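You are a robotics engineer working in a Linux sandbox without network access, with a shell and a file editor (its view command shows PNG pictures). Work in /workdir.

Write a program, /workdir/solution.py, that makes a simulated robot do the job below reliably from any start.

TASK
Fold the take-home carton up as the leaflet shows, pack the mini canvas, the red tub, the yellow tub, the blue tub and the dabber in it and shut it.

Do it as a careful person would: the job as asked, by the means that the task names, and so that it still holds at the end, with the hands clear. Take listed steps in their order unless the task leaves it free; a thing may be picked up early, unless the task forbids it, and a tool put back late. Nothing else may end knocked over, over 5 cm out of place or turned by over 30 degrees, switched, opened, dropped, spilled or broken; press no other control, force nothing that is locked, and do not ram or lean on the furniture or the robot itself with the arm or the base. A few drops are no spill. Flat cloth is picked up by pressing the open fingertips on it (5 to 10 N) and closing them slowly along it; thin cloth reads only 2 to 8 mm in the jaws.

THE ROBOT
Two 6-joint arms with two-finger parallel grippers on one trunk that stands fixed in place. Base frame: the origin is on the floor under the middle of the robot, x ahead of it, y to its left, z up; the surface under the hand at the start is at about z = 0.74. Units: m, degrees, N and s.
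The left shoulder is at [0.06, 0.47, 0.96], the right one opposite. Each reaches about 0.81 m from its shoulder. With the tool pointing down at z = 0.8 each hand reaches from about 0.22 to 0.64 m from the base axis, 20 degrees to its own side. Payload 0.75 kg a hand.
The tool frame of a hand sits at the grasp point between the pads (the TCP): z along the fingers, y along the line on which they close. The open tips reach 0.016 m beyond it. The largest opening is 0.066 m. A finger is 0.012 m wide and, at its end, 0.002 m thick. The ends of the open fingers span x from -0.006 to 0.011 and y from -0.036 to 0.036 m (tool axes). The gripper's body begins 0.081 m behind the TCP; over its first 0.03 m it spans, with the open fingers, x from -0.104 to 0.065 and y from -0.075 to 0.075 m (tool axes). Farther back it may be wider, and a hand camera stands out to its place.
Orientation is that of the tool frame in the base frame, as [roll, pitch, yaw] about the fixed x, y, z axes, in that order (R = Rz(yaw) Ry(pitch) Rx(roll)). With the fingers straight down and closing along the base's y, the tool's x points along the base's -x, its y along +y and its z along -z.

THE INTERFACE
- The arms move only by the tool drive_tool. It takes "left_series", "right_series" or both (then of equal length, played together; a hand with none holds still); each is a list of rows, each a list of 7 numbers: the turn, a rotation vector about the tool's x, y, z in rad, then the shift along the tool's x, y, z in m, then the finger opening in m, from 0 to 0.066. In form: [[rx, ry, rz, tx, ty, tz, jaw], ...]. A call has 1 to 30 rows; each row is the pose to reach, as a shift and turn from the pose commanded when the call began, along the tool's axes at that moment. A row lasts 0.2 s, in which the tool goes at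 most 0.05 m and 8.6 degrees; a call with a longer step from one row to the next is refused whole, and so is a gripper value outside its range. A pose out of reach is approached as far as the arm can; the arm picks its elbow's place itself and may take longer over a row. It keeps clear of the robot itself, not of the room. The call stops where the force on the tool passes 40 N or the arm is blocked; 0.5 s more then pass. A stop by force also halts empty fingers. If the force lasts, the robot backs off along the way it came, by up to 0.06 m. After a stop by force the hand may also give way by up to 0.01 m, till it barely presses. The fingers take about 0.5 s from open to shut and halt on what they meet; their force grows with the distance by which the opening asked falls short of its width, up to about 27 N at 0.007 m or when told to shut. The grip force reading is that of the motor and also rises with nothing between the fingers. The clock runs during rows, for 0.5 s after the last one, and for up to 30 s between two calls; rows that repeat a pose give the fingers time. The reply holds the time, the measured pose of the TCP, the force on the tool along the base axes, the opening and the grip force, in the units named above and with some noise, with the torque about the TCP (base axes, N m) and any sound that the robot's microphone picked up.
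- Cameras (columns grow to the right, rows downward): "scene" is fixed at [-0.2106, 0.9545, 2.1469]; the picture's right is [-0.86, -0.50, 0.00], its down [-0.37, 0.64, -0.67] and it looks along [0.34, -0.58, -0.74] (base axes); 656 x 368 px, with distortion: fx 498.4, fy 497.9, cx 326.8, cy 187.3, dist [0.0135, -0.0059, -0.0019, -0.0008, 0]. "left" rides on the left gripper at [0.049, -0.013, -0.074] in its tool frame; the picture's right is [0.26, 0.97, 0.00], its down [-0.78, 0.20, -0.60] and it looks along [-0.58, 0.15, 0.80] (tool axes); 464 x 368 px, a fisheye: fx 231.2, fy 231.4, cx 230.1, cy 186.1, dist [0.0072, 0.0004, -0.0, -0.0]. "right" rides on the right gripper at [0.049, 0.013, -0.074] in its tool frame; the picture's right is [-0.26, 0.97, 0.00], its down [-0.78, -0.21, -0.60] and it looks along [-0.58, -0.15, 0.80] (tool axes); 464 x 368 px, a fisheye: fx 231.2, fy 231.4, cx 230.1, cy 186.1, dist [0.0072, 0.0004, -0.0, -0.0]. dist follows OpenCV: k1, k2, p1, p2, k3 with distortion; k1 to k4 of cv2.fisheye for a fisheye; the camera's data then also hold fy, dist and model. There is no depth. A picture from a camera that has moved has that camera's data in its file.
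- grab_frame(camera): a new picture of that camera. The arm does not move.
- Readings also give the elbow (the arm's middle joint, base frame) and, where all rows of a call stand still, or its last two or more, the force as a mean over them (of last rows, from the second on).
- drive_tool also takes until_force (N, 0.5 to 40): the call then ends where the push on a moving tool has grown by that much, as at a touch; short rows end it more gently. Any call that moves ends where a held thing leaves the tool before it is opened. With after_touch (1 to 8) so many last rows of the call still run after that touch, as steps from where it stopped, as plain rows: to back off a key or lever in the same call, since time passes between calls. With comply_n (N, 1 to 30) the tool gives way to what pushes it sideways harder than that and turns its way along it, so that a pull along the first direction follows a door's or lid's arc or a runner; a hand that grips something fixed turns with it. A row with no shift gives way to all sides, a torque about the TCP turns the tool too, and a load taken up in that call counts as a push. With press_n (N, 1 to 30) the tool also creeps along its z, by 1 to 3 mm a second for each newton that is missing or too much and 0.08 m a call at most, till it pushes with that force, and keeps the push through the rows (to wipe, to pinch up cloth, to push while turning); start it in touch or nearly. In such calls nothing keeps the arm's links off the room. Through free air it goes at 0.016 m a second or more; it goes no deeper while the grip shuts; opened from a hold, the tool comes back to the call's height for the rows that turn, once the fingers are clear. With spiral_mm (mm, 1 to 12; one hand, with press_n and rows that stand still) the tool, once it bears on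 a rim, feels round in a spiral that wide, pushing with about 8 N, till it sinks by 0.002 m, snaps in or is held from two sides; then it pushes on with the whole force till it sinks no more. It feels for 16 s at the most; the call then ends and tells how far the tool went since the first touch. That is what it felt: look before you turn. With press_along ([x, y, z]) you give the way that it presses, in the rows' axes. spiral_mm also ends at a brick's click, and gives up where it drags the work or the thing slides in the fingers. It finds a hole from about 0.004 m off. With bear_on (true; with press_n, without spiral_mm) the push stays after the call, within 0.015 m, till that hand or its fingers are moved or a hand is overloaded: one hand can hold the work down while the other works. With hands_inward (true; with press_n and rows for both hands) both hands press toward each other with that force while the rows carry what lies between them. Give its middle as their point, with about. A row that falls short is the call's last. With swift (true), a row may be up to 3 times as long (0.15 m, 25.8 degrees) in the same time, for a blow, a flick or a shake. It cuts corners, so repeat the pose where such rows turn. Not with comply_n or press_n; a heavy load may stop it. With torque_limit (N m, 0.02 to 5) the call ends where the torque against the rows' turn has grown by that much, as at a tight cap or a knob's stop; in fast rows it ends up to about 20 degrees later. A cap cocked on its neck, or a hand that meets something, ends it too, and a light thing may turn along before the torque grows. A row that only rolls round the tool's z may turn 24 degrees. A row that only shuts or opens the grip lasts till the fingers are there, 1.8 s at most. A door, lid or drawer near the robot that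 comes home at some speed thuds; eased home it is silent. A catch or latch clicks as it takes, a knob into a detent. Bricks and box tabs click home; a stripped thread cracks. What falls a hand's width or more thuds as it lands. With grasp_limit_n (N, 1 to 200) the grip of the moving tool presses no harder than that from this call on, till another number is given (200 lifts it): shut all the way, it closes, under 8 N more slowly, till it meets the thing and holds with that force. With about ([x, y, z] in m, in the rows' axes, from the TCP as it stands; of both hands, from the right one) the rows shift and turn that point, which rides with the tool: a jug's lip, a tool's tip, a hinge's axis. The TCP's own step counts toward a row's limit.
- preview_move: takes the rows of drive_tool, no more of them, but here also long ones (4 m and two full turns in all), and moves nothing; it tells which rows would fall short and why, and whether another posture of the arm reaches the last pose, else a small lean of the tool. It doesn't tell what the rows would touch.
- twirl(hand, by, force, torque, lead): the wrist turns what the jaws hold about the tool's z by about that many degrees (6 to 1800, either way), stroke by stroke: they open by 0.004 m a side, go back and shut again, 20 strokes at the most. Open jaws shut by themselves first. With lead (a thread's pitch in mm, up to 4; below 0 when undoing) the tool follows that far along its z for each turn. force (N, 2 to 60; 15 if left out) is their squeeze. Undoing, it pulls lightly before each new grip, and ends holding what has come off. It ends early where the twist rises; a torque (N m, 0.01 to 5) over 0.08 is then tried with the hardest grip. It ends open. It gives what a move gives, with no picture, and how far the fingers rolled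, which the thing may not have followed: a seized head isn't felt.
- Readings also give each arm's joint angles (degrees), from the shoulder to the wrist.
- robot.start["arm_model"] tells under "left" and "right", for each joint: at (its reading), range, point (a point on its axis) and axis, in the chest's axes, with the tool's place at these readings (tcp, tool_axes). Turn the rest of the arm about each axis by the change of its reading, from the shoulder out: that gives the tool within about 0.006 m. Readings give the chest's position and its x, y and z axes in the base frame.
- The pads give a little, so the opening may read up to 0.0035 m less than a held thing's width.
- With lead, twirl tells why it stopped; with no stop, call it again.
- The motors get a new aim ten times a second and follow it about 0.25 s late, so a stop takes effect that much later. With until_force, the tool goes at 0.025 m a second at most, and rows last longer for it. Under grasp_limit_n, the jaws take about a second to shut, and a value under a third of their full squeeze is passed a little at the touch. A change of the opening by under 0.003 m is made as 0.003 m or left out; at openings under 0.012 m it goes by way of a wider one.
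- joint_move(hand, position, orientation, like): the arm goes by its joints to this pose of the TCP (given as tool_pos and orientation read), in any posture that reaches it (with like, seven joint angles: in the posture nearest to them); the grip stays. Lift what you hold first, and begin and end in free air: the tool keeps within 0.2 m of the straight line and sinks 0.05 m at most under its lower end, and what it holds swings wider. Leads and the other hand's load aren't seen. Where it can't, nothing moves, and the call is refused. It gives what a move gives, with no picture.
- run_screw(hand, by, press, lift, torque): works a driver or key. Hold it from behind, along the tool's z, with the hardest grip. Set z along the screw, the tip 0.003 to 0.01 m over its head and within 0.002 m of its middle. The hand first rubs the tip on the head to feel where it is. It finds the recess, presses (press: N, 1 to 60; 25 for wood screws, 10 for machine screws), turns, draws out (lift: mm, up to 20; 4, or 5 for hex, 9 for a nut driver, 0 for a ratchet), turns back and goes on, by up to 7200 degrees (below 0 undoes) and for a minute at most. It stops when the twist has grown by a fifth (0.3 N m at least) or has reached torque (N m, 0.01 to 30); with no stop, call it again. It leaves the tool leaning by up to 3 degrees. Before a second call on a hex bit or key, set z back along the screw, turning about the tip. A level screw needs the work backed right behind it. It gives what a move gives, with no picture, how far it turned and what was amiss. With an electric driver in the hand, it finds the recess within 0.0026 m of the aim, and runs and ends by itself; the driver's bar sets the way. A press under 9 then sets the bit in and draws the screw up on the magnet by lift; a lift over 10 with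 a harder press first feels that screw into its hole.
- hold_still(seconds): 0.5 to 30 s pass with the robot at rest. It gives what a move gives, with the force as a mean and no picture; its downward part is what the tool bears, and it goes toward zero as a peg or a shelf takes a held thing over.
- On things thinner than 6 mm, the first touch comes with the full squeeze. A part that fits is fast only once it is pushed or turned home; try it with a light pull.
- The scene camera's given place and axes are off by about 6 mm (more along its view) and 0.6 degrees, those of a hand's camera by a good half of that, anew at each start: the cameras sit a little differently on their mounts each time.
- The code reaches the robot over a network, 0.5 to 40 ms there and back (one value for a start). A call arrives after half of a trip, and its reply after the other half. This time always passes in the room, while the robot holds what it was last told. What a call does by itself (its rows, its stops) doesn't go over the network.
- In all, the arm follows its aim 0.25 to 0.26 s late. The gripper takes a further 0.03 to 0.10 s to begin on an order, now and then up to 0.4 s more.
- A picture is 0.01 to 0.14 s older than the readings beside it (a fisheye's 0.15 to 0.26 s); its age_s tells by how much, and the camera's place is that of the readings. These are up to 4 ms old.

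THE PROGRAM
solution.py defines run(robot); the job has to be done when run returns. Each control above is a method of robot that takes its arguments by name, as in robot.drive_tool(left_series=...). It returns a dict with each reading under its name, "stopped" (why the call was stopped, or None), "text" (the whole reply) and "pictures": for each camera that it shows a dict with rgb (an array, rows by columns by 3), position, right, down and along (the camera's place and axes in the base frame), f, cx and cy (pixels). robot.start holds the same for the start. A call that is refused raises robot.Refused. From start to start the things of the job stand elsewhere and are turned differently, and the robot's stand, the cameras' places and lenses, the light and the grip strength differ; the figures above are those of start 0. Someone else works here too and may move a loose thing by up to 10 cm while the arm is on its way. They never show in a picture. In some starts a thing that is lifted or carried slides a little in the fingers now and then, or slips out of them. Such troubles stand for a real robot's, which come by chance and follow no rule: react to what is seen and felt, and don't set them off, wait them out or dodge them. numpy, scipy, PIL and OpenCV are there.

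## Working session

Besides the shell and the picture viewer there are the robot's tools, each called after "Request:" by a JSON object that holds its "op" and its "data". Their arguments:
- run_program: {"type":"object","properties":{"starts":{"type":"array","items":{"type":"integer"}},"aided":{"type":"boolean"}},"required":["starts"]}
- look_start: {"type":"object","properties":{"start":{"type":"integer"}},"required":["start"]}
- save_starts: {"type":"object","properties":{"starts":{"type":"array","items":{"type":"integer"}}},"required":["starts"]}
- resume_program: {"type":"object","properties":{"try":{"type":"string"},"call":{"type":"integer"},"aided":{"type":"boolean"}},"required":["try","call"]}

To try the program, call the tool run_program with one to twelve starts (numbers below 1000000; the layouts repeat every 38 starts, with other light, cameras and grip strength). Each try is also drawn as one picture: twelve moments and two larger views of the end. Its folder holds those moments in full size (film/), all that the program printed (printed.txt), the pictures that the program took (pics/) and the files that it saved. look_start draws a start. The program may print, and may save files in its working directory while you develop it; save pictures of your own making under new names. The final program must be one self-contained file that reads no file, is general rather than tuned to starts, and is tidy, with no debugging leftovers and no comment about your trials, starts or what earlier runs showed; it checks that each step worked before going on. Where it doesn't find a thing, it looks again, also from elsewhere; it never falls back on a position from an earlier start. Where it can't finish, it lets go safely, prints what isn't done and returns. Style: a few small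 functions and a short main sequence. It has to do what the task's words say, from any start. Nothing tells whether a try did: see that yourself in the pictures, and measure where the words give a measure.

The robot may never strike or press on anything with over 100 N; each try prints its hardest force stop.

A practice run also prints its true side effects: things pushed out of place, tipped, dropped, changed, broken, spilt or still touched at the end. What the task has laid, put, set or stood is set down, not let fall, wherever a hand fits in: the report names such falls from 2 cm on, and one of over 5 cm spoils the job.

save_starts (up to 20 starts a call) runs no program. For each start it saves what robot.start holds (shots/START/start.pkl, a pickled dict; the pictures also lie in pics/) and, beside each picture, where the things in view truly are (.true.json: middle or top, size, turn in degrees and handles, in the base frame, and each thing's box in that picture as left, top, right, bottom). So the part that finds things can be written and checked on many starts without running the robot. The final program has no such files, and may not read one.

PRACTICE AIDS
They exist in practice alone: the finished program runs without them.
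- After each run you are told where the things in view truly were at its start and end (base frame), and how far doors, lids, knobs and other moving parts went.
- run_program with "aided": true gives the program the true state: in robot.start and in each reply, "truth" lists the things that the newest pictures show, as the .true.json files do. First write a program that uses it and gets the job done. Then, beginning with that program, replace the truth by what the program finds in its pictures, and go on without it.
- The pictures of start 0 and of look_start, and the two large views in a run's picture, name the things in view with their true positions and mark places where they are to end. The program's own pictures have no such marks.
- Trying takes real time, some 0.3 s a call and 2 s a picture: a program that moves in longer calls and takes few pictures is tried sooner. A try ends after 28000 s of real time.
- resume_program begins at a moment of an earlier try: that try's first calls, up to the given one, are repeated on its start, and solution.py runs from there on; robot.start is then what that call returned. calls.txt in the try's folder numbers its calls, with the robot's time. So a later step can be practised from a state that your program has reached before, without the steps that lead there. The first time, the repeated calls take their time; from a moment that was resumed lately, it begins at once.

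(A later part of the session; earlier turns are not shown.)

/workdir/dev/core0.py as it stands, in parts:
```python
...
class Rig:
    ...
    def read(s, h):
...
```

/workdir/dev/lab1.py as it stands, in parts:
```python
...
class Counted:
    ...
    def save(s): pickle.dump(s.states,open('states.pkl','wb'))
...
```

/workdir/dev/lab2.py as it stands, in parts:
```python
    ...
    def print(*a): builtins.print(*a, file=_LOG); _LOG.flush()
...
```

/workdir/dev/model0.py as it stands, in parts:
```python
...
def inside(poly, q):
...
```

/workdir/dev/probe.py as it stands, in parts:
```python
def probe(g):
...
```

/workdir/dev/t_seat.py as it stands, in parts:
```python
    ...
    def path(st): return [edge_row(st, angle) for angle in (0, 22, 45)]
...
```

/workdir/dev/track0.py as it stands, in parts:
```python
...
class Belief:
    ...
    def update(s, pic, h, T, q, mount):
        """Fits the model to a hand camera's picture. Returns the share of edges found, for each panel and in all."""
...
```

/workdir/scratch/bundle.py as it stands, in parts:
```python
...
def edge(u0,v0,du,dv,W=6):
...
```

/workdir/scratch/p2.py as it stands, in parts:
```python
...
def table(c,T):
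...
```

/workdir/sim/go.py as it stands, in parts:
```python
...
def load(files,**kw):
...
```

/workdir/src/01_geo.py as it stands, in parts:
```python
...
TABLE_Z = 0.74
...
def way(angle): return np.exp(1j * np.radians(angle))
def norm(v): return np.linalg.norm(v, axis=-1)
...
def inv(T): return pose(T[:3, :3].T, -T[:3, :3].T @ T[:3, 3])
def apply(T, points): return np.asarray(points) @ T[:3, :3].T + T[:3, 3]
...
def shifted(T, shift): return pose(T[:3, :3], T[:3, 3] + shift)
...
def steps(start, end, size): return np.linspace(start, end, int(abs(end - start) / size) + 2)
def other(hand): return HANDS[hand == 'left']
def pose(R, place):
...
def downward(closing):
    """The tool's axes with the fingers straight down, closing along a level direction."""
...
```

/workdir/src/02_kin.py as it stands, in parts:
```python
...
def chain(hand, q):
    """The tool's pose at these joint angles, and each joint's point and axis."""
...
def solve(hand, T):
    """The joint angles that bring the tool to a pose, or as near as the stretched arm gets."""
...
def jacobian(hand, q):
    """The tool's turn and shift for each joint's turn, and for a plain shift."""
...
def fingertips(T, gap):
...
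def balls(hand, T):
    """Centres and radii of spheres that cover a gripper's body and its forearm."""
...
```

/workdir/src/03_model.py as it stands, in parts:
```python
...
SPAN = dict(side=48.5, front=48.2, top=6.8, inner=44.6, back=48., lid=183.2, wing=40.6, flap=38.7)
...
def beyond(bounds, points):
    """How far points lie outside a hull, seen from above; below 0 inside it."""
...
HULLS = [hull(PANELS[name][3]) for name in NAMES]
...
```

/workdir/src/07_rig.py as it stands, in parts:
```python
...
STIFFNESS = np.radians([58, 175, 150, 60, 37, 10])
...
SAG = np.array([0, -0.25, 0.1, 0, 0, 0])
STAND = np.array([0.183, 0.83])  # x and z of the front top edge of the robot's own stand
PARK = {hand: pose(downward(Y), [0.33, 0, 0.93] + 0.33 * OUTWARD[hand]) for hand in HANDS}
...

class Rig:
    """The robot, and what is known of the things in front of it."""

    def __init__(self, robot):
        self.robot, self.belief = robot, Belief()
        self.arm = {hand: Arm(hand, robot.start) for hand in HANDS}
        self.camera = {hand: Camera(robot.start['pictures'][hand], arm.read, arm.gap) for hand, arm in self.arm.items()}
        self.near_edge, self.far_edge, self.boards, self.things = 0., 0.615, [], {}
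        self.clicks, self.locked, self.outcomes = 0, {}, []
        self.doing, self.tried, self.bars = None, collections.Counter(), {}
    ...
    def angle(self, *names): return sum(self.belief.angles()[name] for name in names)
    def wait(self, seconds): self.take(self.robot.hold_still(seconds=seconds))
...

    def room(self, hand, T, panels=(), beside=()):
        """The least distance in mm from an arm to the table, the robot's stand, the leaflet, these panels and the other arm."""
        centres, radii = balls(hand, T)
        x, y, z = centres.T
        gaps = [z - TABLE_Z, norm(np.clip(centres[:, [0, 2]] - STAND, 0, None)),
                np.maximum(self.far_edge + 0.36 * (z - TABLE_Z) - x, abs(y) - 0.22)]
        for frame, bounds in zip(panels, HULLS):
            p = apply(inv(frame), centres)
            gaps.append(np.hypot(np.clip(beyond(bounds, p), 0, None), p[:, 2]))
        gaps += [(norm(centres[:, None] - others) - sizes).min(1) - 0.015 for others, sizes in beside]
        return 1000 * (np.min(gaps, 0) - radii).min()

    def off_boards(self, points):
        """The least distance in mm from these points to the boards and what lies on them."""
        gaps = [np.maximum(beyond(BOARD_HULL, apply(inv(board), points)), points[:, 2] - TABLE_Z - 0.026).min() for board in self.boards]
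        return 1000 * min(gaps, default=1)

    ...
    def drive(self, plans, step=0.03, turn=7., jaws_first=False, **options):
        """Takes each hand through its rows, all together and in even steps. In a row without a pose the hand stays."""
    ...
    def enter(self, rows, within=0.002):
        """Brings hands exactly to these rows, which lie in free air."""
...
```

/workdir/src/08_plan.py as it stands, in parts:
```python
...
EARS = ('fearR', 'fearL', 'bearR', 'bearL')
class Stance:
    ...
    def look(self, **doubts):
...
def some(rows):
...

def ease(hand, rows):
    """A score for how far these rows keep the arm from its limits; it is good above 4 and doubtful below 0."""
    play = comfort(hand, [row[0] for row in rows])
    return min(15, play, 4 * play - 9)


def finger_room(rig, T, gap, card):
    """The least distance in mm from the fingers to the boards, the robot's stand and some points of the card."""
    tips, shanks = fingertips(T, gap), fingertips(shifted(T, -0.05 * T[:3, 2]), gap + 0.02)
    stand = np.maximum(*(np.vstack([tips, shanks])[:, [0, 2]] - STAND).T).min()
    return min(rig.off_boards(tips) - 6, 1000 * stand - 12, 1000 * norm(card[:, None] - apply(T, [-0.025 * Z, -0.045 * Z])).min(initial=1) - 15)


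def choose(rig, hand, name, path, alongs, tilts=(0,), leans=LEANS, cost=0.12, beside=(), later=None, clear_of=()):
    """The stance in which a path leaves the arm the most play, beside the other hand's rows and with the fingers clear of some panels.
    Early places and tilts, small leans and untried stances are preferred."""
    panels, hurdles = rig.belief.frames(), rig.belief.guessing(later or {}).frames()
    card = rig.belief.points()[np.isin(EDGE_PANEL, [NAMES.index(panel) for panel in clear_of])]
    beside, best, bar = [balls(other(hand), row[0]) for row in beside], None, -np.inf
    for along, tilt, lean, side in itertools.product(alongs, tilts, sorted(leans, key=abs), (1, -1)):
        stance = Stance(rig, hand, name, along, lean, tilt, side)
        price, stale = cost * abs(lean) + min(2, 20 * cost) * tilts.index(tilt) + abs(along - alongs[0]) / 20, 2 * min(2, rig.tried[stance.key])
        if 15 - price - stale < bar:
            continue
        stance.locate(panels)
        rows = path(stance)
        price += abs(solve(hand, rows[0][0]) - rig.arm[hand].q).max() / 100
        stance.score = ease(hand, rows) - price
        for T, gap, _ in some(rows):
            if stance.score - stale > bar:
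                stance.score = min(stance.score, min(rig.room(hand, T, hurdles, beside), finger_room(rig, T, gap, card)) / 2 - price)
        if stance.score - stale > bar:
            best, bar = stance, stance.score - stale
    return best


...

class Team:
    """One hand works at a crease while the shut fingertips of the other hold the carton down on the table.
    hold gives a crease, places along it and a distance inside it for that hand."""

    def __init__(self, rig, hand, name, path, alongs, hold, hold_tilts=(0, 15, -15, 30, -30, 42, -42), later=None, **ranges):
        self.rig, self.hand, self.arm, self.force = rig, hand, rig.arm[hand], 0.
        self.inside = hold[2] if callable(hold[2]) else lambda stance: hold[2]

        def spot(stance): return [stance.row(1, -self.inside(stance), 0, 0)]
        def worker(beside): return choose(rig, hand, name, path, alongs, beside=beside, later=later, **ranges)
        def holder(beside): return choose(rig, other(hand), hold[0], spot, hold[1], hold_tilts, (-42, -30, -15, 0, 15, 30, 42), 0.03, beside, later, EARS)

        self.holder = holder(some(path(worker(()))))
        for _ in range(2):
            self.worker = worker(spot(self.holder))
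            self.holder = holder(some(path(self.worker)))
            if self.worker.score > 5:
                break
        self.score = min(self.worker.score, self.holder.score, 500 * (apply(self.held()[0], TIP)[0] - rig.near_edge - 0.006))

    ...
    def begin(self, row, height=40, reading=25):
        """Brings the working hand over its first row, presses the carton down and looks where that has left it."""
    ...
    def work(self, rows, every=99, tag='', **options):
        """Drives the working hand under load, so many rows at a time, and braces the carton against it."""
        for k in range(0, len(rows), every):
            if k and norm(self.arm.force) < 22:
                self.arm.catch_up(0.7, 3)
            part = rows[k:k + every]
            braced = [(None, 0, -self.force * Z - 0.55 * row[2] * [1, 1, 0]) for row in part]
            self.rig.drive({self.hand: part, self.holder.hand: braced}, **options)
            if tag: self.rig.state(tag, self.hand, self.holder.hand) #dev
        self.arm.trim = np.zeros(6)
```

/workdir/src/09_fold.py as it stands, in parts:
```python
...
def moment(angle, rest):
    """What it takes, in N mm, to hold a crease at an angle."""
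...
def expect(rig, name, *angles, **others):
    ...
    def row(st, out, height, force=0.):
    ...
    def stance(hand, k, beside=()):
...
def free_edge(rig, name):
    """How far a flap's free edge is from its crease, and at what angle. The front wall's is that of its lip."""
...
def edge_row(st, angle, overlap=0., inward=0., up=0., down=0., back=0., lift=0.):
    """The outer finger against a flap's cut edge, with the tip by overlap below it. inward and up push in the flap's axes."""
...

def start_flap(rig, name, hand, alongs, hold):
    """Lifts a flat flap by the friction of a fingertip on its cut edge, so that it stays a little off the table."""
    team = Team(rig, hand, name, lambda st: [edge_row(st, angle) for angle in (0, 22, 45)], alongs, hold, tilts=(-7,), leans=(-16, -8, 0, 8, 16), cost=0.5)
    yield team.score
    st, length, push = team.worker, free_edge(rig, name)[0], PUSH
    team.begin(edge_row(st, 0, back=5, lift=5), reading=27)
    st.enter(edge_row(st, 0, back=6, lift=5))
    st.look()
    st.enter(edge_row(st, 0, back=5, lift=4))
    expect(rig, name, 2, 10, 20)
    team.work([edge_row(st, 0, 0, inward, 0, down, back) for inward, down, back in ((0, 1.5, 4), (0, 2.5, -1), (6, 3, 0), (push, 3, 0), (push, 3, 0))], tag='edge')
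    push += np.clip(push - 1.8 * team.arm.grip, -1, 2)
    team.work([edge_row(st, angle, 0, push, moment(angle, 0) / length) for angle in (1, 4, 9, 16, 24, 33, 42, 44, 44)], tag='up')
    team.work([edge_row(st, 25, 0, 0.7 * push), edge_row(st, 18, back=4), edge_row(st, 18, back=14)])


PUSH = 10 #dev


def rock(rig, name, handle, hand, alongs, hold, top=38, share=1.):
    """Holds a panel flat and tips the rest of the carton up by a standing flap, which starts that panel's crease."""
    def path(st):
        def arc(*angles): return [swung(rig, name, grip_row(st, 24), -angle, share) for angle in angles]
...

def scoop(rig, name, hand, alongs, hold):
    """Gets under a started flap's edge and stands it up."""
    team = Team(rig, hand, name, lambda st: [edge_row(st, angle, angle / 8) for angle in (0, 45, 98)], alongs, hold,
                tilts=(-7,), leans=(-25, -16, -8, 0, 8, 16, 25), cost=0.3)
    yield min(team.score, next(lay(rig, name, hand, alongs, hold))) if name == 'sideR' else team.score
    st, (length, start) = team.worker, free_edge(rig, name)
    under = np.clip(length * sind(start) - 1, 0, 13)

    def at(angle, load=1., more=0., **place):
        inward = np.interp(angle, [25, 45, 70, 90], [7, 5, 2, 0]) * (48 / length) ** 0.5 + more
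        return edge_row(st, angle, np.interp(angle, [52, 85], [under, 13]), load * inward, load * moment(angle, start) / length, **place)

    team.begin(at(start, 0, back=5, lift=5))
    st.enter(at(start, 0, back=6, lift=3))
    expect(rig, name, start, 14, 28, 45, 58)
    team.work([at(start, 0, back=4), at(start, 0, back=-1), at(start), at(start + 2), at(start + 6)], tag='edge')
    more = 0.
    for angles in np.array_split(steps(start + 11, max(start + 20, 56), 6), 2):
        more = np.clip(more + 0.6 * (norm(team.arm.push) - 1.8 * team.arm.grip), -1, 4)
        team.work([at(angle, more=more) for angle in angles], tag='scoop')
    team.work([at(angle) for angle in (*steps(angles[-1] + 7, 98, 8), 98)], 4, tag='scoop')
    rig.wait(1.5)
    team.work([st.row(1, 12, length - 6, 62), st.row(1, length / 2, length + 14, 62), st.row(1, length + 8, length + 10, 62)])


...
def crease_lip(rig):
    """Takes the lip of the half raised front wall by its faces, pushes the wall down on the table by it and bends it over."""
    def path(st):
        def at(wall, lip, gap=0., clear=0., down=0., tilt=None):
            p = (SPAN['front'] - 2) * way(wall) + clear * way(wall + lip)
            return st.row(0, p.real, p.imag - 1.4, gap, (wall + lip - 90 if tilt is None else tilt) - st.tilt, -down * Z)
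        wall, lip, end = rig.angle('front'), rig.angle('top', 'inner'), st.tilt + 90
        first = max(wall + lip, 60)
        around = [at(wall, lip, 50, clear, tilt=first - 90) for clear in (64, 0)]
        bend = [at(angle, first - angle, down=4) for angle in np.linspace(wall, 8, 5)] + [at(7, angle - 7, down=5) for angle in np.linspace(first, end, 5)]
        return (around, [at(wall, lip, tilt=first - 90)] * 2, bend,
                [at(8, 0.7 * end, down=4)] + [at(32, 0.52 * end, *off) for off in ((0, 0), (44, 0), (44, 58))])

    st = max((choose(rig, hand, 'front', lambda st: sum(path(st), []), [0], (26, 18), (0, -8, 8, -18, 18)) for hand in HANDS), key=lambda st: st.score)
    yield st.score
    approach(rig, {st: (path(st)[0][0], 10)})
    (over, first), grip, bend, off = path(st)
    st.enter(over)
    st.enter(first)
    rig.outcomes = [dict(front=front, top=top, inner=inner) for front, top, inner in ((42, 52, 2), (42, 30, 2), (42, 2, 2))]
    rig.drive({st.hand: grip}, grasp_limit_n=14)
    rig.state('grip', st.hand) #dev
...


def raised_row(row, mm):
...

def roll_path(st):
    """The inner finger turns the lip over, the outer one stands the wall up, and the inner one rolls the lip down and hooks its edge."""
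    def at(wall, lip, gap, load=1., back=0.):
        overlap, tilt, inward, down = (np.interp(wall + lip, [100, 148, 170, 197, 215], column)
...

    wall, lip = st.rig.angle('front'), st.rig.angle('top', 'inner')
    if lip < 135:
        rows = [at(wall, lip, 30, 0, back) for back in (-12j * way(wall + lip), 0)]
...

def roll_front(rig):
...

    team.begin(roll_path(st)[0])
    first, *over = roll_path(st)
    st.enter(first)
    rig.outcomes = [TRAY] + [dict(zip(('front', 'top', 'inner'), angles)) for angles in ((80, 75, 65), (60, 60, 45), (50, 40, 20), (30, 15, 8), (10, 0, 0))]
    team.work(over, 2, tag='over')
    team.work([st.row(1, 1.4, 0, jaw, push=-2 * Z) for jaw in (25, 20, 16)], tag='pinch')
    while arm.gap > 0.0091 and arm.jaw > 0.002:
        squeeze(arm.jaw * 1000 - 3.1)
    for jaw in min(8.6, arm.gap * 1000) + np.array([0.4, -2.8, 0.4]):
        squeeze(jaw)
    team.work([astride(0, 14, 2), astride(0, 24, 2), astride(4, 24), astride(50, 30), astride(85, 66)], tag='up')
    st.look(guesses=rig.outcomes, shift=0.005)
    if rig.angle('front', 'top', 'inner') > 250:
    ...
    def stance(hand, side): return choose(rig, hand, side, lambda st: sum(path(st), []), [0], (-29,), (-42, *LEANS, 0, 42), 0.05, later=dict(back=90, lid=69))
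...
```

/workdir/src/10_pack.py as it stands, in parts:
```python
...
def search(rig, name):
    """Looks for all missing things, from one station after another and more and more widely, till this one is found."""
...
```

```bash
cd /workdir; tail -n 4 runs/040_start1/log.txt | cut -c1-150; grep -h -E "TRIAL|UPSET|MOVE|stances" runs/040_start{7,11,8,15}/log.txt | cut -c1-170
```

```text
       ~~~~~~~~~^^^^^^
KeyError: 'sideR'

== mark 6 end
 stances wingR l along 250 lean 0 tilt -7 side 1 score 14.4; wingR r along 235 lean 15 tilt 30 side 1 score 10.4;
TRIAL 7 wingR sd1 ln0 d7 p7 a0=0 z 0.9 1.1 10.9 x 129 127 126 g 4 6 F 13 ang 13 shift 1
TRIAL 7 wingR sd1 ln0 d11 p14 a0=0 z 1.1 1.2 10.7 x 132 127 125 g 7 10 F 21 ang 14 shift 1
TRIAL 7 wingR sd1 ln0 d3 p10 a0=0 z 4.3 2.3 12.2 x 131 127 125 g 7 7 F 12 ang 13 shift 0
TRIAL 7 wingR sd1 ln0 d7 p10 a0=0 z 1.3 1.3 11.5 x 133 127 125 g 4 7 F 19 ang 15 shift 0
TRIAL 7 wingR sd1 ln0 d11 p10 a0=0 z 1.5 1.7 11.1 x 132 132 126 g 5 7 F 21 ang 14 shift 0
TRIAL 7 wingR sd1 ln0 d7 p14 a0=0 z 1.0 1.3 11.7 x 133 127 125 g 8 9 F 20 ang 16 shift 1
TRIAL 7 wingR sd1 ln0 d7 p7 a0=1 z 1.0 1.1 10.6 x 133 132 126 g 4 5 F 18 ang 15 shift 0
TRIAL 7 wingR sd1 ln0 d11 p14 a0=1 z 1.0 1.3 10.4 x 132 127 124 g 8 10 F 24 ang 15 shift 2
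TRIAL 7 wingR sd1 ln0 d3 p10 a0=1 z 1.1 1.1 12.0 x 131 126 125 g 6 7 F 16 ang 17 shift 0
TRIAL 7 wingR sd1 ln0 d7 p10 a0=2 z 0.9 0.9 12.3 x 128 127 125 g 6 7 F 16 ang 19 shift 0
 stances wingR l along 250 lean 0 tilt -7 side 1 score 11.7; wingR r along 235 lean 30 tilt 15 side -1 score 10.4;
TRIAL 11 wingR sd1 ln0 d3 p10 a0=0 z 0.9 0.7 8.0 x 131 126 124 g 7 8 F 18 ang 10 shift 3
TRIAL 11 wingR sd1 ln0 d7 p10 a0=0 z 0.6 0.5 8.9 x 133 127 124 g 6 8 F 21 ang 12 shift 3
TRIAL 11 wingR sd1 ln0 d11 p10 a0=0 z 0.9 0.7 9.2 x 132 127 125 g 6 7 F 16 ang 12 shift 1
TRIAL 11 wingR sd1 ln0 d7 p14 a0=0 z 0.9 0.7 9.5 x 132 126 123 g 10 10 F 15 ang 12 shift 4
TRIAL 11 wingR sd1 ln0 d7 p7 a0=0 z 0.7 0.7 9.8 x 132 128 125 g 3 6 F 19 ang 13 shift 0
TRIAL 11 wingR sd1 ln0 d11 p14 a0=0 z 0.6 0.6 9.2 x 130 126 123 g 9 10 F 26 ang 12 shift 4
TRIAL 11 wingR sd1 ln0 d3 p10 a0=0 z 0.8 0.7 8.4 x 132 127 124 g 6 8 F 17 ang 11 shift 3
TRIAL 11 wingR sd1 ln0 d7 p10 a0=0 z 0.9 0.6 9.1 x 131 126 124 g 6 8 F 13 ang 12 shift 1
TRIAL 11 wingR sd1 ln0 d11 p10 a0=0 z 0.8 0.7 9.3 x 129 127 123 g 6 8 F 22 ang 12 shift 5
TRIAL 11 wingR sd1 ln0 d7 p14 a0=0 z 0.5 0.4 10.6 x 130 126 123 g 9 10 F 30 ang 14 shift 3
TRIAL 11 wingR sd1 ln0 d7 p7 a0=0 z 0.6 0.8 9.6 x 131 127 125 g 4 7 F 19 ang 13 shift 1
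TRIAL 11 wingR sd1 ln0 d11 p14 a0=0 z 0.6 0.5 8.9 x 130 126 122 g 9 10 F 25 ang 12 shift 4
 stances sideR r along -15 lean 8 tilt -7 side -1 score 4.6; sideR l along -15 lean -42 tilt 0 side 1 score 12.7;
UPSET 21 stopped in row 6 (left hand): the force on the tool passed its limit at 40 N (the readings are from after the stop); the commanded pose is now the measured one
 stances sideR r along -15 lean 8 tilt -7 side -1 score 4.3; sideR l along 0 lean -30 tilt 0 side -1 score 12.7;
TRIAL 8 sideR sd-1 ln8 d3 p10 a0=-0 z 0.8 0.7 1.0 x 145 142 133 g 7 7 F 13 ang 0 shift 7
TRIAL 8 sideR sd-1 ln8 d7 p10 a0=0 z 1.3 0.9 1.2 x 142 142 133 g 5 6 F 23 ang 0 shift 6
TRIAL 8 sideR sd-1 ln8 d11 p10 a0=0 z 0.9 1.0 1.6 x 142 141 131 g 7 7 F 22 ang 0 shift 7
UPSET 67 a pose was out of reach
MOVE slide [ 0.37  -0.115] 10
 stances front r along 95 lean 0 tilt 0 side -1 score 14.6; back l along -104 lean 30 tilt 0 side 1 score 12.2;
UPSET 86 the carton does not look as expected
 stances sideR r along -15 lean 0 tilt -7 side -1 score 6.0; sideR l along 0 lean -30 tilt 0 side -1 score 10.1;
TRIAL 8 sideR sd-1 ln0 d7 p7 a0=0 z -0.1 -0.0 0.7 x 148 146 136 g 6 6 F 16 ang 0 shift 5
UPSET 116 a pose was out of reach
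MOVE slide [ 0.37  -0.095] 10
 stances front r along 95 lean 0 tilt 0 side -1 score 13.6; back l along -104 lean 15 tilt 0 side -1 score 12.3;
 stances sideR r along -15 lean 0 tilt -7 side 1 score 5.9; sideR l along -15 lean -30 tilt 15 side 1 score 11.9;
TRIAL 15 sideR sd1 ln0 d11 p10 a0=0 z 0.0 0.4 11.6 x 143 140 137 g 6 8 F 15 ang 14 shift 0
TRIAL 15 sideR sd1 ln0 d7 p14 a0=0 z 0.0 0.3 5.7 x 144 139 92 g 8 0 F 13 ang 0 shift 3
TRIAL 15 sideR sd1 ln0 d7 p7 a0=0 z 0.7 0.7 12.2 x 145 140 138 g 4 6 F 12 ang 13 shift 1
TRIAL 15 sideR sd1 ln0 d11 p14 a0=0 z -0.0 0.4 10.3 x 142 139 133 g 10 9 F 24 ang 12 shift 5
TRIAL 15 sideR sd1 ln0 d3 p10 a0=0 z 0.3 0.6 12.1 x 144 139 137 g 7 8 F 11 ang 14 shift 1
TRIAL 15 sideR sd1 ln0 d7 p10 a0=0 z 0.0 0.3 11.9 x 142 139 136 g 7 8 F 10 ang 14 shift 1
TRIAL 15 sideR sd1 ln0 d11 p10 a0=0 z 0.1 0.5 12.3 x 145 141 137 g 4 9 F 17 ang 14 shift 1
TRIAL 15 sideR sd1 ln0 d7 p14 a0=0 z 0.1 0.4 13.0 x 143 139 135 g 10 10 F 25 ang 15 shift 2
TRIAL 15 sideR sd1 ln0 d7 p7 a0=1 z 0.2 0.2 13.1 x 144 139 137 g 3 7 F 10 ang 16 shift 1
TRIAL 15 sideR sd1 ln0 d11 p14 a0=2 z -0.6 -0.4 15.2 x 144 140 136 g 9 10 F 15 ang 20 shift 0
```

```bash
cd /workdir; grep -v TRIAL runs/040_start8/log.txt | cut -c1-190 | tail -32; for n in 5 6 12; do grep -B3 -A8 "^MOVE slide" runs/039_start$n/log.txt | grep -E "MOVE|stances|UPSET|->|see|!!" | cut -c1-170 | head -24; echo; done
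```

```text
 see 33 r 0.93 0.93x130 
 see 36 r 0.91 0.91x116 
 see 45 r 0.90 0.90x119 
 see 54 r 0.93 0.93x116 
 see 63 r 0.89 0.89x117 mm+7
   !! 67 right hand out of reach: row 3 (row 3: the arm would meet the other arm; short by 0.007 m and 1.0 degrees)
UPSET 67 a pose was out of reach
 see 74 lr 0.94 0.95x164 0.94x302 
  -> 74 t=71 [ 0.299 -0.034] -18
== mark 74 sideR
 here -3.1; (0,0,0) -13.8 (-1,0,0) 7.4
MOVE slide [ 0.37  -0.115] 10
 stances front r along 95 lean 0 tilt 0 side -1 score 14.6; back l along -104 lean 30 tilt 0 side 1 score 12.2;
 see 77 rl 0.87 0.84x84 0.87x155 
 see 86 lr 0.33 0.25x182 0.33x284 mm+51
UPSET 86 the carton does not look as expected
 see 93 lr 0.90 0.95x171 0.90x388 
  -> 93 t=93 [ 0.349 -0.071] 4
== mark 93 sideR
ACT sideR start_flap 6.0
 stances sideR r along -15 lean 0 tilt -7 side -1 score 6.0; sideR l along 0 lean -30 tilt 0 side -1 score 10.1;
 see 96 rl 0.86 0.96x139 0.86x298 
 see 99 r 0.95 0.95x139 
 see 102 r 0.92 0.92x122 
 see 111 r 0.93 0.93x125 
UPSET 116 a pose was out of reach
   !! 122 left hand out of reach: row 1 (row 1: the arm would meet the other arm; short by 0.033 m and 0.0 degrees) right hand out of reach: row 1 (row 1: the arm would meet the ot
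   !! 124 left hand out of reach: row 3 (row 3: the arm would meet the other arm; short by 0.017 m and 1.0 degrees)
   !! 125 right hand out of reach: row 1 (row 1: the arm would meet the other arm; short by 0.005 m and 1.0 degrees)
 see 132 lr 0.89 0.86x112 0.89x234 mm+17
  -> 132 t=133 [ 0.356 -0.075] 1
== mark 132 end
MOVE slide [ 0.36  -0.075] 40
 stances front r along -95 lean 0 tilt 0 side -1 score 14.6; back l along 104 lean -30 tilt -12 side -1 score 2.2;
 see 9 rl 0.89 0.84x164 0.89x294 
 see 18 lr 0.20 0.08x129 0.27x194 mm+70 yaw+22
UPSET 18 the carton does not look as expected
 see 25 lr 0.94 0.94x170 0.94x388 
  -> 25 t=27 [ 0.43 -0.08] 18

MOVE slide [ 0.345 -0.05 ] -30
 stances front r along 95 lean -15 tilt 0 side -1 score -6.8; back l along -104 lean 0 tilt 0 side 1 score 14.4;
 see 9 rl 0.93 0.87x97 0.93x274 
 see 18 lr 0.34 0.35x209 0.30x109 mm+80 yaw-9
UPSET 18 the carton does not look as expected
 see 25 lr 0.95 0.95x162 0.95x405 
  -> 25 t=23 [ 0.424 -0.066] -21
MOVE slide [ 0.345 -0.09 ] -30
 stances front r along 95 lean 0 tilt 0 side -1 score 8.9; back l along -104 lean 15 tilt 0 side 1 score 13.3;
 see 28 rl 0.94 0.87x80 0.94x252 
 see 37 lr 0.95 0.95x202 0.95x307 
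  -> 37 t=38 [ 0.362 -0.09 ] -25
 stances wingL l along 250 lean 0 tilt -7 side 1 score 9.2; wingL r along 235 lean -42 tilt -15 side -1 score -1.4;
 see 40 lr 0.92 0.84x62 0.92x211 
  -> 57 t=59 [ 0.36  -0.083] -22
MOVE slide [ 0.345 -0.15 ] -10
 stances front r along 95 lean 0 tilt 0 side -1 score 13.9; back l along -104 lean 15 tilt 0 side 1 score 12.9;
 see 60 rl 0.93 0.86x84 0.93x257 
 see 69 lr 0.92 0.89x197 0.92x310 
  -> 69 t=72 [ 0.34  -0.147] -8
 stances wingL l along 250 lean 0 tilt -7 side -1 score 4.0; wingL r along 235 lean -42 tilt 0 side 1 score 8.7;
 see 72 lr 0.88 0.84x243 0.88x336 

MOVE slide [ 0.37  -0.115] 10
 stances front r along -95 lean 0 tilt 0 side -1 score 14.6; back l along 104 lean -15 tilt 0 side 1 score 13.1;
 see 9 rl 0.90 0.85x165 0.90x280 
 see 18 lr 0.92 0.95x136 0.92x307 
  -> 18 t=16 [ 0.376 -0.111] 10
 stances sideR r along -15 lean 0 tilt -7 side 1 score 6.4; sideR l along 0 lean -30 tilt 15 side 1 score 11.4;
 see 21 rl 0.89 0.92x163 0.89x322 
  -> 75 t=75 [ 0.363 -0.133] 5
MOVE slide [ 0.37  -0.115] 10
 stances front r along 95 lean 15 tilt 0 side -1 score 12.9; back l along -104 lean 15 tilt 0 side -1 score 13.0;
 see 78 rl 0.79 0.89x101 0.79x201 
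   !! 81 stopped in row 3 (right hand): the force on the tool passed its limit at 43 N ; 
UPSET 81 stopped in row 3 (right hand): the force on the tool passed its limit at 43 N (the readings are from after the stop); the commanded pose is now the measured one
 see 88 lr 0.91 0.94x125 0.91x373 
  -> 88 t=92 [ 0.368 -0.125] 7
  -> 105 t=111 [ 0.358 -0.14 ] 3 sideR=5(6)
MOVE slide [ 0.39  -0.115] 10
 stances front r along 95 lean 0 tilt 0 side -1 score 14.2; back l along -104 lean 30 tilt 0 side 1 score 11.6;
 see 108 rl 0.83 0.86x93 0.83x158 
UPSET 112 stopped in row 6 (right hand): the force on the tool passed its limit at 40 N (the readings are from after the stop); the commanded pose is now the measured one
 see 119 lr 0.93 0.95x130 0.93x381 mm+12
  -> 119 t=129 [ 0.376 -0.124] 8
```

```bash
cd /workdir; sed -n '77,84p;107,113p' runs/039_start12/calls.txt | cut -c1-260; ls runs/039_start12/pics | sed -n '1,6p'; ls runs/039_start12/pics | wc -l; cat > scratch/pr2.py <<'E'
import pickle,re,numpy as np
exec(open('src/01_geo.py').read()); exec(open('src/02_kin.py').read())
P=pickle.load(open('runs/039_start0/probe.pkl','rb'))
cur={'left':pose(Rotation.from_euler('xyz',[178.9,-.6,179.8],degrees=True).as_matrix(),[.282,.0664,1.0637]),'right':pose(Rotation.from_euler('xyz',[-179.3,-1,-179.8],degrees=True).as_matrix(),[.4044,-.2559,1.0406])}
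H=[];F=[]
for paths,t in P:
    for h in paths:
        l=[x for x in t.split('\n') if x.startswith(h)]; l=l[0] if l else ''
        d,s=balls(other(h),cur[other(h)])
        def G(T): c,r=balls(h,T); g=norm(c[:,None]-d)-r[:,None]-s; return round(1000*g.min()),*map(int,np.unravel_index(g.argmin(),g.shape))
        m=re.search(r"\(row (\d+): the arm would meet the other arm",l)
        if m: H.append((G(paths[h][int(m[1])-1]),int(m[1]),len(re.findall(r'\d+',l.split('(')[0]))))
        elif not l: F.append(min(G(T) for T in paths[h]))
print(sorted(H)[::2]); print(sorted(F)[:20])
E
python3 scratch/pr2.py
```

```text
77 80.2 s grab_frame
78 80.3 s grab_frame
79 82.0 s drive_tool
80 83.1 s drive_tool
81 84.4 s drive_tool
82 86.3 s drive_tool
83 88.3 s drive_tool
84 89.1 s joint_move
107 116.5 s grab_frame
108 116.5 s grab_frame
109 118.2 s drive_tool
110 118.9 s drive_tool
111 120.2 s drive_tool
112 122.2 s drive_tool
113 124.2 s drive_tool
000_left.json
000_left.png
000_right.json
000_right.png
000_scene.json
000_scene.png
86
[((111, 14, 0), 26, 1), ((118, 14, 0), 27, 1), ((128, 14, 0), 29, 1), ((129, 14, 0), 23, 1), ((138, 14, 0), 24, 1), ((150, 15, 0), 25, 1), ((192, 5, 4), 26, 1), ((208, 5, 4), 19, 1), ((227, 10, 4), 25, 1), ((234, 10, 4), 21, 1), ((239, 10, 4), 13, 1), ((243, 10, 4), 12, 1), ((251, 10, 4), 22, 1), ((262, 5, 4), 25, 1), ((278, 5, 4), 27, 1), ((281, 10, 4), 27, 1), ((285, 10, 4), 18, 1)]
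[(107, 14, 0), (110, 14, 0), (112, 14, 0), (113, 14, 0), (113, 14, 0), (114, 14, 0), (115, 14, 0), (115, 14, 0), (115, 14, 0), (116, 14, 0), (116, 14, 0), (116, 14, 0), (117, 14, 0), (117, 14, 0), (119, 14, 0), (120, 14, 0), (120, 14, 0), (121, 14, 0), (122, 14, 0), (124, 14, 0)]
```

```bash
cd /workdir; ls runs/039_start12/pics | grep png | tr '\n' ' '; python3 - <<'E'
from PIL import Image
import glob
fs=[sorted(glob.glob('runs/039_start12/pics/*right.png'))[k] for k in (-6,-4,-3,-2)]
print(fs)
W=Image.new('RGB',(928,736))
for i,f in enumerate(fs): W.paste(Image.open(f),(464*(i%2),368*(i//2)))
W.save('scratch/a.png')
E
```

```text
000_left.png 000_right.png 000_scene.png 002_left.png 003_right.png 005_left.png 006_right.png 009_right.png 010_left.png 019_left.png 020_right.png 023_right.png 024_left.png 029_right.png 033_right.png 042_left.png 043_right.png 046_right.png 047_left.png 050_right.png 054_right.png 063_left.png 064_right.png 067_right.png 068_left.png 072_right.png 076_right.png 085_left.png 086_right.png 089_right.png 090_left.png 101_left.png 102_right.png 104_right.png 105_left.png 108_right.png 111_right.png 121_left.png 122_right.png 125_right.png 126_left.png 137_left.png 138_right.png ['runs/039_start12/pics/104_right.png', 'runs/039_start12/pics/111_right.png', 'runs/039_start12/pics/122_right.png', 'runs/039_start12/pics/125_right.png']
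```

View /workdir/scratch/a.png

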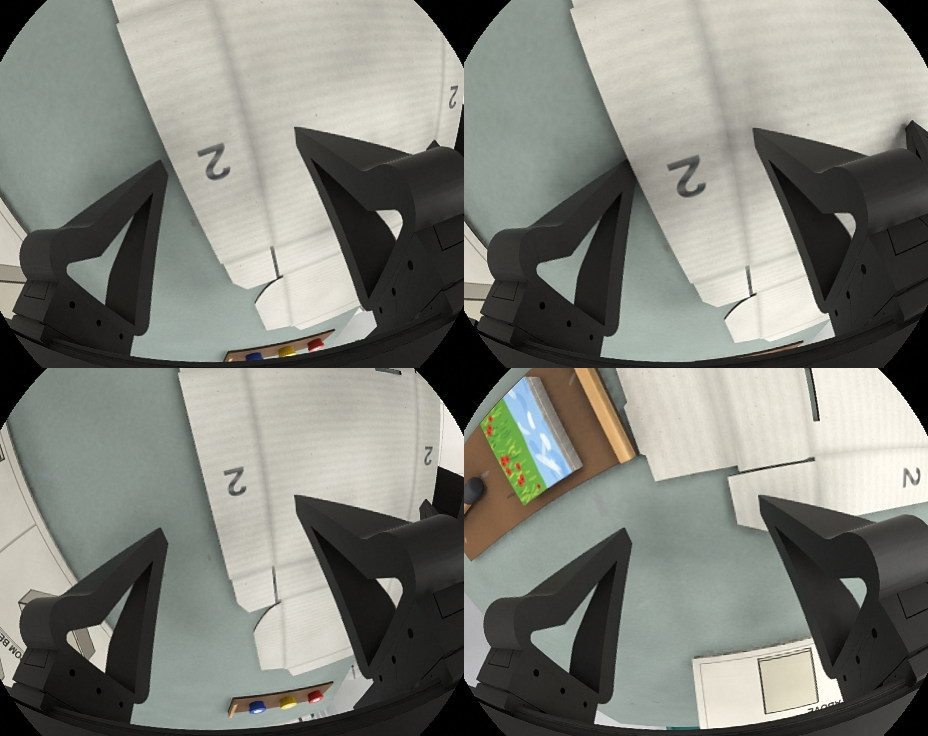

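```bash
cd /workdir; mkdir -p old/src_040; cp src/*.py old/src_040/; python3 - <<'E'
import re
s=open('src/09_fold.py').read()
a=s.index('def start_flap'); b=s.index('def scoop')
s=s[:a]+'''def start_flap(rig, name, hand, alongs, hold):
    """Lifts a flat flap by the friction of a fingertip on its cut edge, so that it stays a little off the table."""
    length = free_edge(rig, name)[0]
    push = np.clip(370 / length, 5.5, 8.5) + rig.tried['start_flap'] % 3

    def rise(st, *angles): return [edge_row(st, angle, 0, push, moment(angle, 0) / length) for angle in angles]

    team = Team(rig, hand, name, lambda st: rise(st, 0, 22, 45), alongs, hold, tilts=(-7,), leans=(-16, -8, 0, 8, 16), cost=0.5)
    yield team.score
    st = team.worker
    team.begin(edge_row(st, 0, back=5, lift=5), reading=29)
    st.enter(edge_row(st, 0, back=7, lift=6))
    st.look()
    st.enter(edge_row(st, 0, back=5, lift=4))
    expect(rig, name, 2, 10, 20)
    team.work([edge_row(st, 0, down=down, back=back) for down, back in ((3.5, 4), (7, 3))])
    team.work([edge_row(st, 0, 0, share * push, 0, 7, back) for share, back in ((0, -1), (0.7, 0), (1, 0), (1, 0))], tag='edge')
    team.work([edge_row(st, 0, 0, push, 0, 3.5)] + rise(st, 1, 4, 9, 16, 24, 33, 42, 44, 44), tag='up')
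    team.work([edge_row(st, 25, 0, 0.7 * push), edge_row(st, 18, back=4), edge_row(st, 18, back=14)])


'''+s[b:]
s=s.replace("((42, 52, 2), (42, 30, 2), (42, 2, 2))","((16, 52, 2), (16, 28, 2), (16, 75, 2), (38, 52, 2), (40, 5, 2))")
s=s.replace('''def roll_path(st):
    """The inner finger turns the lip over, the outer one stands the wall up, and the inner one rolls the lip down and hooks its edge."""
''','''def wall_row(st, angle, load=1., back=0.):
    """The shut fingers behind the top of the front wall."""
    top = (SPAN['front'] - 1.4j) * way(angle)
    p = top - min(11, top.imag - 2) * way(max(angle, 66)) + back
    force = load * moment(angle, st.rig.angle('front')) / 42 * 1j * way(max(angle, 55))
    return st.row(-1, p.real, p.imag - 1.4, 0, -46, np.array([force.real, 0, force.imag]))


def roll_path(st):
    """The inner finger turns the lip over, the outer one stands the wall up, and the inner one rolls the lip down and hooks its edge."""
''')
s=s.replace('''    wall, lip = st.rig.angle('front'), st.rig.angle('top', 'inner')
    if lip < 135:''','''    wall, lip = max(32, st.rig.angle('front')), st.rig.angle('top', 'inner')
    if lip < 135:''')
s=s.replace('''    team.begin(roll_path(st)[0])
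    first, *over = roll_path(st)
''','''    team.begin(roll_path(st)[0])
    if rig.angle('front') < 32:
        wall, lip = rig.angle('front'), dict(top=rig.angle('top'), inner=rig.angle('inner'))
        rig.drive({st.hand: [raised_row(wall_row(st, wall, 0, 40), 40)]})
        st.enter(wall_row(st, wall, 0, 14))
        expect(rig, 'front', 16, 30, 44, **lip)
        team.work([wall_row(st, angle) for angle in (*steps(wall, 88, 10), 88)], 4, tag='wall')
        rig.wait(2)
        team.work([wall_row(st, 60, 0), wall_row(st, 45, 0, 15), raised_row(wall_row(st, 45, 0, 20), 50)])
        st.look(guesses=rig.outcomes, shift=0.005)
    first, *over = roll_path(st)
''')
open('src/09_fold.py','w').write(s)

s=open('src/07_rig.py').read()
s=s.replace("STAND = np.array([0.183, 0.83])","STAND = np.array([0.177, 0.836])")
open('src/07_rig.py','w').write(s)
s=open('src/08_plan.py').read()
s=s.replace('''    tips, shanks = fingertips(T, gap), fingertips(shifted(T, -0.05 * T[:3, 2]), gap + 0.02)
    stand = np.maximum(*(np.vstack([tips, shanks])[:, [0, 2]] - STAND).T).min()
    return min(rig.off_boards(tips) - 6, 1000 * stand - 12, 1000''','''    tips, shanks = fingertips(T, gap), fingertips(shifted(T, -0.07 * T[:3, 2]), gap + 0.04)
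    stand = min(tips[:, 0].min() - STAND[0] - 0.006, norm(np.clip(shanks[:, [0, 2]] - STAND, 0, None)).min() - 0.03)
    return min(rig.off_boards(tips) - 6, 1000 * stand, 1000''')
s=s.replace('''def ease(hand, rows):''','''def strained(hand, row):
    """The pose that has to be commanded for a row's push."""
    q = solve(hand, row[0])
    return chain(hand, q + row[2] @ jacobian(hand, q)[3:, :6] / STIFFNESS)[0]


def ease(hand, rows):''')
open('src/08_plan.py','w').write(s)
E
cat > scratch/st.py <<'E'
import glob
ns={}
for f in sorted(glob.glob('/workdir/src/[01]*.py')): exec(open(f).read(),ns)
globals().update(ns)
for h,p in (('right',(.48,-.11)),('right',(.28,-.15)),('right',(.4,-.28)),('left',(.35,-.12)),('left',(.48,.14))):
    T=pose(downward(X),[*p,.756])
    print(h,p,[ (1000*(strained(h,(T,0,F))-T)[:3,3]).round() for F in (-10*X,10*Y,-10*Z)])
E
python3 scratch/st.py
```

```text
right (0.48, -0.11) [array([-37.,  17.,  -9.]), array([-21.,  42.,   8.]), array([-10.,  -8., -22.])]
right (0.28, -0.15) [array([-27.,   0.,  -5.]), array([-2., 27.,  9.]), array([ -6.,  -8., -11.])]
right (0.4, -0.28) [array([-26.,   1.,  -8.]), array([-2., 28.,  5.]), array([ -9.,  -5., -11.])]
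left (0.35, -0.12) [array([-83.,  30.,  -5.]), array([-4., 75., -9.]), array([-29.,  59., -26.])]
left (0.48, 0.14) [array([-34., -15.,  -9.]), array([14., 42., -7.]), array([-10.,   8., -21.])]
```

```bash
cd /workdir; python3 - <<'E'
s=open('src/07_rig.py').read()
a=s.index('    def room(self'); b=s.index('    def off_boards')
s=s[:a]+'''    def room(self, hand, T, panels=(), beside=()):
        """The least distance in mm from an arm to the table, the leaflet, these panels, the robot's stand and the other arm."""
        centres, radii = balls(hand, T)
        x, y, z = centres.T
        gaps = [z - TABLE_Z, np.maximum(self.far_edge + 0.36 * (z - TABLE_Z) - x, abs(y) - 0.22)]
        for frame, bounds in zip(panels, HULLS):
            p = apply(inv(frame), centres)
            gaps.append(np.hypot(np.clip(beyond(bounds, p), 0, None), p[:, 2]))
        return min(1000 * (np.min(gaps, 0) - radii).min(), self_room(centres, radii, beside))

'''+s[b:]
s=s.replace('''class Rig:
''','''def self_room(centres, radii, beside):
    """The least distance in mm from some spheres to the robot's stand and to the spheres of the other arm."""
    gaps = [(norm(centres[:, None] - others) - sizes).min(1) - 0.015 for others, sizes in beside]
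    return 1000 * (np.min([norm(np.clip(centres[:, [0, 2]] - STAND, 0, None)), *gaps], 0) - radii).min()


class Rig:
''')
open('src/07_rig.py','w').write(s)
s=open('src/08_plan.py').read()
s=s.replace('''    beside, best, bar = [balls(other(hand), row[0]) for row in beside], None, -np.inf
''','''    commanded = [balls(other(hand), strained(other(hand), row)) for row in beside]
    beside, best, bar = [balls(other(hand), row[0]) for row in beside], None, -np.inf
''')
s=s.replace('''        for T, gap, _ in some(rows):
            if stance.score - stale > bar:
                stance.score = min(stance.score, min(rig.room(hand, T, hurdles, beside), finger_room(rig, T, gap, card)) / 2 - price)
''','''        for row in some(rows):
            if stance.score - stale > bar:
                room = min(rig.room(hand, row[0], hurdles, beside), finger_room(rig, *row[:2], card), self_room(*balls(hand, strained(hand, row)), commanded) + 8)
                stance.score = min(stance.score, room / 2 - price)
''')
s=s.replace('''        def spot(stance): return [stance.row(1, -self.inside(stance), 0, 0)]
        def worker(beside): return choose(rig, hand, name, path, alongs, beside=beside, later=later, **ranges)
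        def holder(beside): return choose(rig, other(hand), hold[0], spot, hold[1], hold_tilts, (-42, -30, -15, 0, 15, 30, 42), 0.03, beside, later, EARS)

        self.holder = holder(some(path(worker(()))))
        for _ in range(2):
            self.worker = worker(spot(self.holder))
            self.holder = holder(some(path(self.worker)))
''','''        def spot(stance): return [(*stance.row(1, -self.inside(stance), 0, 0)[:2], brace(max(path(self.worker), key=lambda row: norm(row[2][:2])), 10))]
        def worker(beside): return choose(rig, hand, name, path, alongs, beside=beside, later=later, **ranges)
        def holder(beside): return choose(rig, other(hand), hold[0], spot, hold[1], hold_tilts, (-42, -30, -15, 0, 15, 30, 42), 0.03, beside, later, EARS)

        self.worker = worker(())
        self.holder = holder(some(path(self.worker)))
        for _ in range(2):
            self.worker = worker(spot(self.holder))
            self.holder = holder(some(path(self.worker)))
''')
s=s.replace("braced = [(None, 0, -self.force * Z - 0.55 * row[2] * [1, 1, 0]) for row in part]","braced = [(None, 0, brace(row, self.force)) for row in part]")
s=s.replace('''class Team:
''','''def brace(row, force):
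    """The holding hand's push against the working hand's row."""
    return -force * Z - 0.55 * row[2] * [1, 1, 0]


class Team:
''')
open('src/08_plan.py','w').write(s)
E
grep -n "def spot" -B3 -A14 src/08_plan.py | head -5; cat dev/t_score.py
```

```text
123-        self.rig, self.hand, self.arm, self.force = rig, hand, rig.arm[hand], 0.
124-        self.inside = hold[2] if callable(hold[2]) else lambda stance: hold[2]
125-
126:        def spot(stance): return [(*stance.row(1, -self.inside(stance), 0, 0)[:2], brace(max(path(self.worker), key=lambda row: norm(row[2][:2])), 10))]
127-        def worker(beside): return choose(rig, hand, name, path, alongs, beside=beside, later=later, **ranges)
def main(g):
    setup(g); real = g.belief
    for name, act in OPT['acts']:
        print('SC', name, act)
        for yaw in OPT.get('yaws', (-20, 0, 20)):
            out = []
            for x, y in OPT['at']:
                g.belief = real.placed(on_table(x, y, yaw)); plan = eval(act); v = rating(g, plan)
                L = plan.gi_frame.f_locals; sts = [L['team'].worker, L['team'].holder] if 'team' in L else L.get('both') or [L[k] for k in ('st', 'front', 'back') if k in L]
                out.append(f"{v:5.1f} " + ','.join(f'{s.hand[0]}{s.along:.0f}/{s.lean}/{s.tilt}' for s in sts))
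            print('SC  ', yaw, ' | '.join(f'{o:34s}' for o in out))
```

```bash
cd /workdir; python3 - <<'E'
s=open('src/08_plan.py').read()
a=s.index("        def spot(stance)"); b=s.index("            if self.worker.score > 5:")
s=s[:a]+'''        def worker(beside): return choose(rig, hand, name, path, alongs, beside=beside, later=later, **ranges)

        def holder(rows):
            push = brace(max(rows, key=lambda row: norm(row[2][:2])), 10)
            def spot(stance): return [(*stance.row(1, -self.inside(stance), 0, 0)[:2], push)]
            stance = choose(rig, other(hand), hold[0], spot, hold[1], hold_tilts, (-42, -30, -15, 0, 15, 30, 42), 0.03, some(rows), later, EARS)
            return stance, spot(stance)

        self.holder, beside = holder(path(worker(())))
        for _ in range(2):
            self.worker = worker(beside)
            self.holder, beside = holder(path(self.worker))
'''+s[b:]
open('src/08_plan.py','w').write(s)
E
time GREP='^SC|Error' W=220 python3 sim/batch.py t_score "C=(.385,-.085,0),edge=.26" "opts=dict(log=0,yaws=(0,10,20),at=[(.37,-.115),(.39,-.115),(.41,-.115),(.39,-.075),(.39,-.155)],acts=[(n,'stand(g,name)') for n in ('sideR','sideL')])" "fold=PRE(top=52),opts=dict(log=0,yaws=(-15,0,15),at=[(.38,-.08),(.4,-.08),(.42,-.08),(.4,-.04),(.4,-.12)],acts=[('front','roll_front(g)'),('fearL','turn_in(g,name)'),('bearL','turn_in(g,name)')])"
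```

```text
--0 opts=dict(log=0,yaws=(0,10,20),at=[(.37,-.115),(.39,-.115),(.41,-.115),(.39,-.075),(.39,-.155)],acts=[(n,'stand(g,name)') for n in ('sideR','sideL')]): t=2 at [ 0.385 -0.085] 0 peak 16 
   SC sideR stand(g,name)
   SC   0  10.8 r-15/0/-7,l-15/-30/15        |   8.8 r-15/0/-7,l0/-30/15          |   4.0 r-15/8/-7,l0/-30/15          |   2.5 r-15/16/-7,l0/-30/0          |   4.5 r-15/0/-7,l-15/-42/15       
   SC   10   9.0 r-15/0/-7,l0/-30/15          |   3.7 r-15/0/-7,l0/-30/15          |  -2.4 r-15/16/-7,l-15/-42/0        |  -4.5 r-15/16/-7,l0/-30/0          |   4.9 r-15/0/-7,l0/-42/0          
   SC   20   4.8 r-15/0/-7,l0/-30/15          |  -3.4 r-15/16/-7,l0/-30/15         | -29.2 r-15/16/-7,l0/-42/30         | -37.7 r-15/16/-7,l0/-30/15         |   3.2 r-15/0/-7,l0/-42/15         
   SC sideL stand(g,name)
   SC   0  -3.6 r-15/0/-7,l-15/42/-15        |   4.5 r-15/0/-7,l0/42/-15          |   1.6 r-15/0/-7,l0/42/-15          |   5.8 r-15/0/-7,l0/42/0            | -14.0 r-15/0/-7,l-15/42/-30       
   SC   10  -1.2 r-15/0/-7,l0/42/0            |   5.0 r-15/0/-7,l0/42/0            |   2.2 r-15/0/-7,l-15/42/-15        |   8.4 r-15/0/-7,l-15/42/0          |  -0.9 r-15/0/-7,l0/42/-15         
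   SC   20   4.1 r-15/0/-7,l0/42/15           |   6.0 r-15/0/-7,l-15/42/0          |   5.8 r-15/0/-7,l0/42/0            |   9.5 r-15/0/-7,l0/42/15           |   0.5 r-15/0/-7,l0/42/0           
--1 fold=PRE(top=52),opts=dict(log=0,yaws=(-15,0,15),at=[(.38,-.08),(.4,-.08),(.42,-.08),(.4,-.04),(.4,-.12)],acts=[('front','roll_front(g)'),('fearL','turn_in(g,name)'),('bearL','turn_in(g,name)')]): t=2 at [ 0.385 -0.085] 0 peak 16 front=13 top=52 sideL=88 fearL=85 bearL=85 sideR=89 fearR=86 bearR=85
   SC front roll_front(g)
   SC   -15   9.2 r0/-8/0,l0/0/30              |   9.2 r0/-8/0,l0/0/30              |   9.5 r0/-18/0,l-20/30/0           |   9.2 r0/-8/0,l0/0/30              |   7.7 r0/-18/0,l-20/30/0          
   SC   0   9.2 r0/0/0,l0/0/30               |   9.2 r0/0/0,l0/0/30               |   9.2 r0/0/0,l0/0/30               |   9.3 r0/0/0,l0/0/30               |   9.2 r0/0/0,l0/0/30              
   SC   15   8.6 r0/0/0,l0/0/30               |   9.2 r0/0/0,l0/0/30               |   9.2 r0/0/0,l0/0/30               |   7.7 r0/0/0,l0/0/30               |   9.2 r0/0/0,l0/0/30              
   SC fearL turn_in(g,name)
   SC   -15  -2.7 r-93/8/0,l75/42/0            |   0.1 r-93/-8/0,l33/42/0           |   3.7 r-93/-8/-15,l33/30/12        |   0.0 r-93/-8/0,l33/42/0           |   0.1 r-93/-8/0,l33/42/0          
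   SC   0   5.9 r-93/-8/0,l33/30/0           |  -2.8 r-93/8/-15,l75/42/0          |  -2.8 r-93/8/-15,l75/42/0          |  -0.0 r-93/-8/-8,l33/30/12         |  -2.8 r-93/8/-15,l75/42/0         
   SC   15   0.1 r-93/8/-8,l56/30/0           |   5.6 r-93/-8/-8,l33/30/0          |   5.6 r-93/-8/-8,l33/30/0          |   4.6 r-93/-8/-8,l33/30/12         |   0.1 r-93/8/-8,l56/30/0          
   SC bearL turn_in(g,name)
   SC   -15   6.3 l93/18/-8,r-56/0/12          |   4.4 l93/8/-15,r-56/-15/0         |   4.4 l93/8/-15,r-56/-15/0         |   4.4 l93/8/-15,r-56/-15/0         |   7.4 l93/18/-15,r-56/0/12        
   SC   0   5.8 l93/18/0,r-56/0/0            |   7.1 l93/18/-8,r-56/0/12          |   6.5 l93/18/-8,r-56/0/12          |   3.3 l93/8/-15,r-56/-15/12        |   7.7 l93/18/-15,r-56/0/0         
   SC   15  -4.2 l93/-8/0,r-75/-42/0          |   4.6 l93/18/-8,r-56/0/12          |   7.9 l93/18/-15,r-56/0/0          |  -2.3 l93/8/0,r-75/0/12            |   4.4 l93/18/-8,r-56/0/12         
real	0m49.631s
user	1m4.886s
sys	0m0.644s
```

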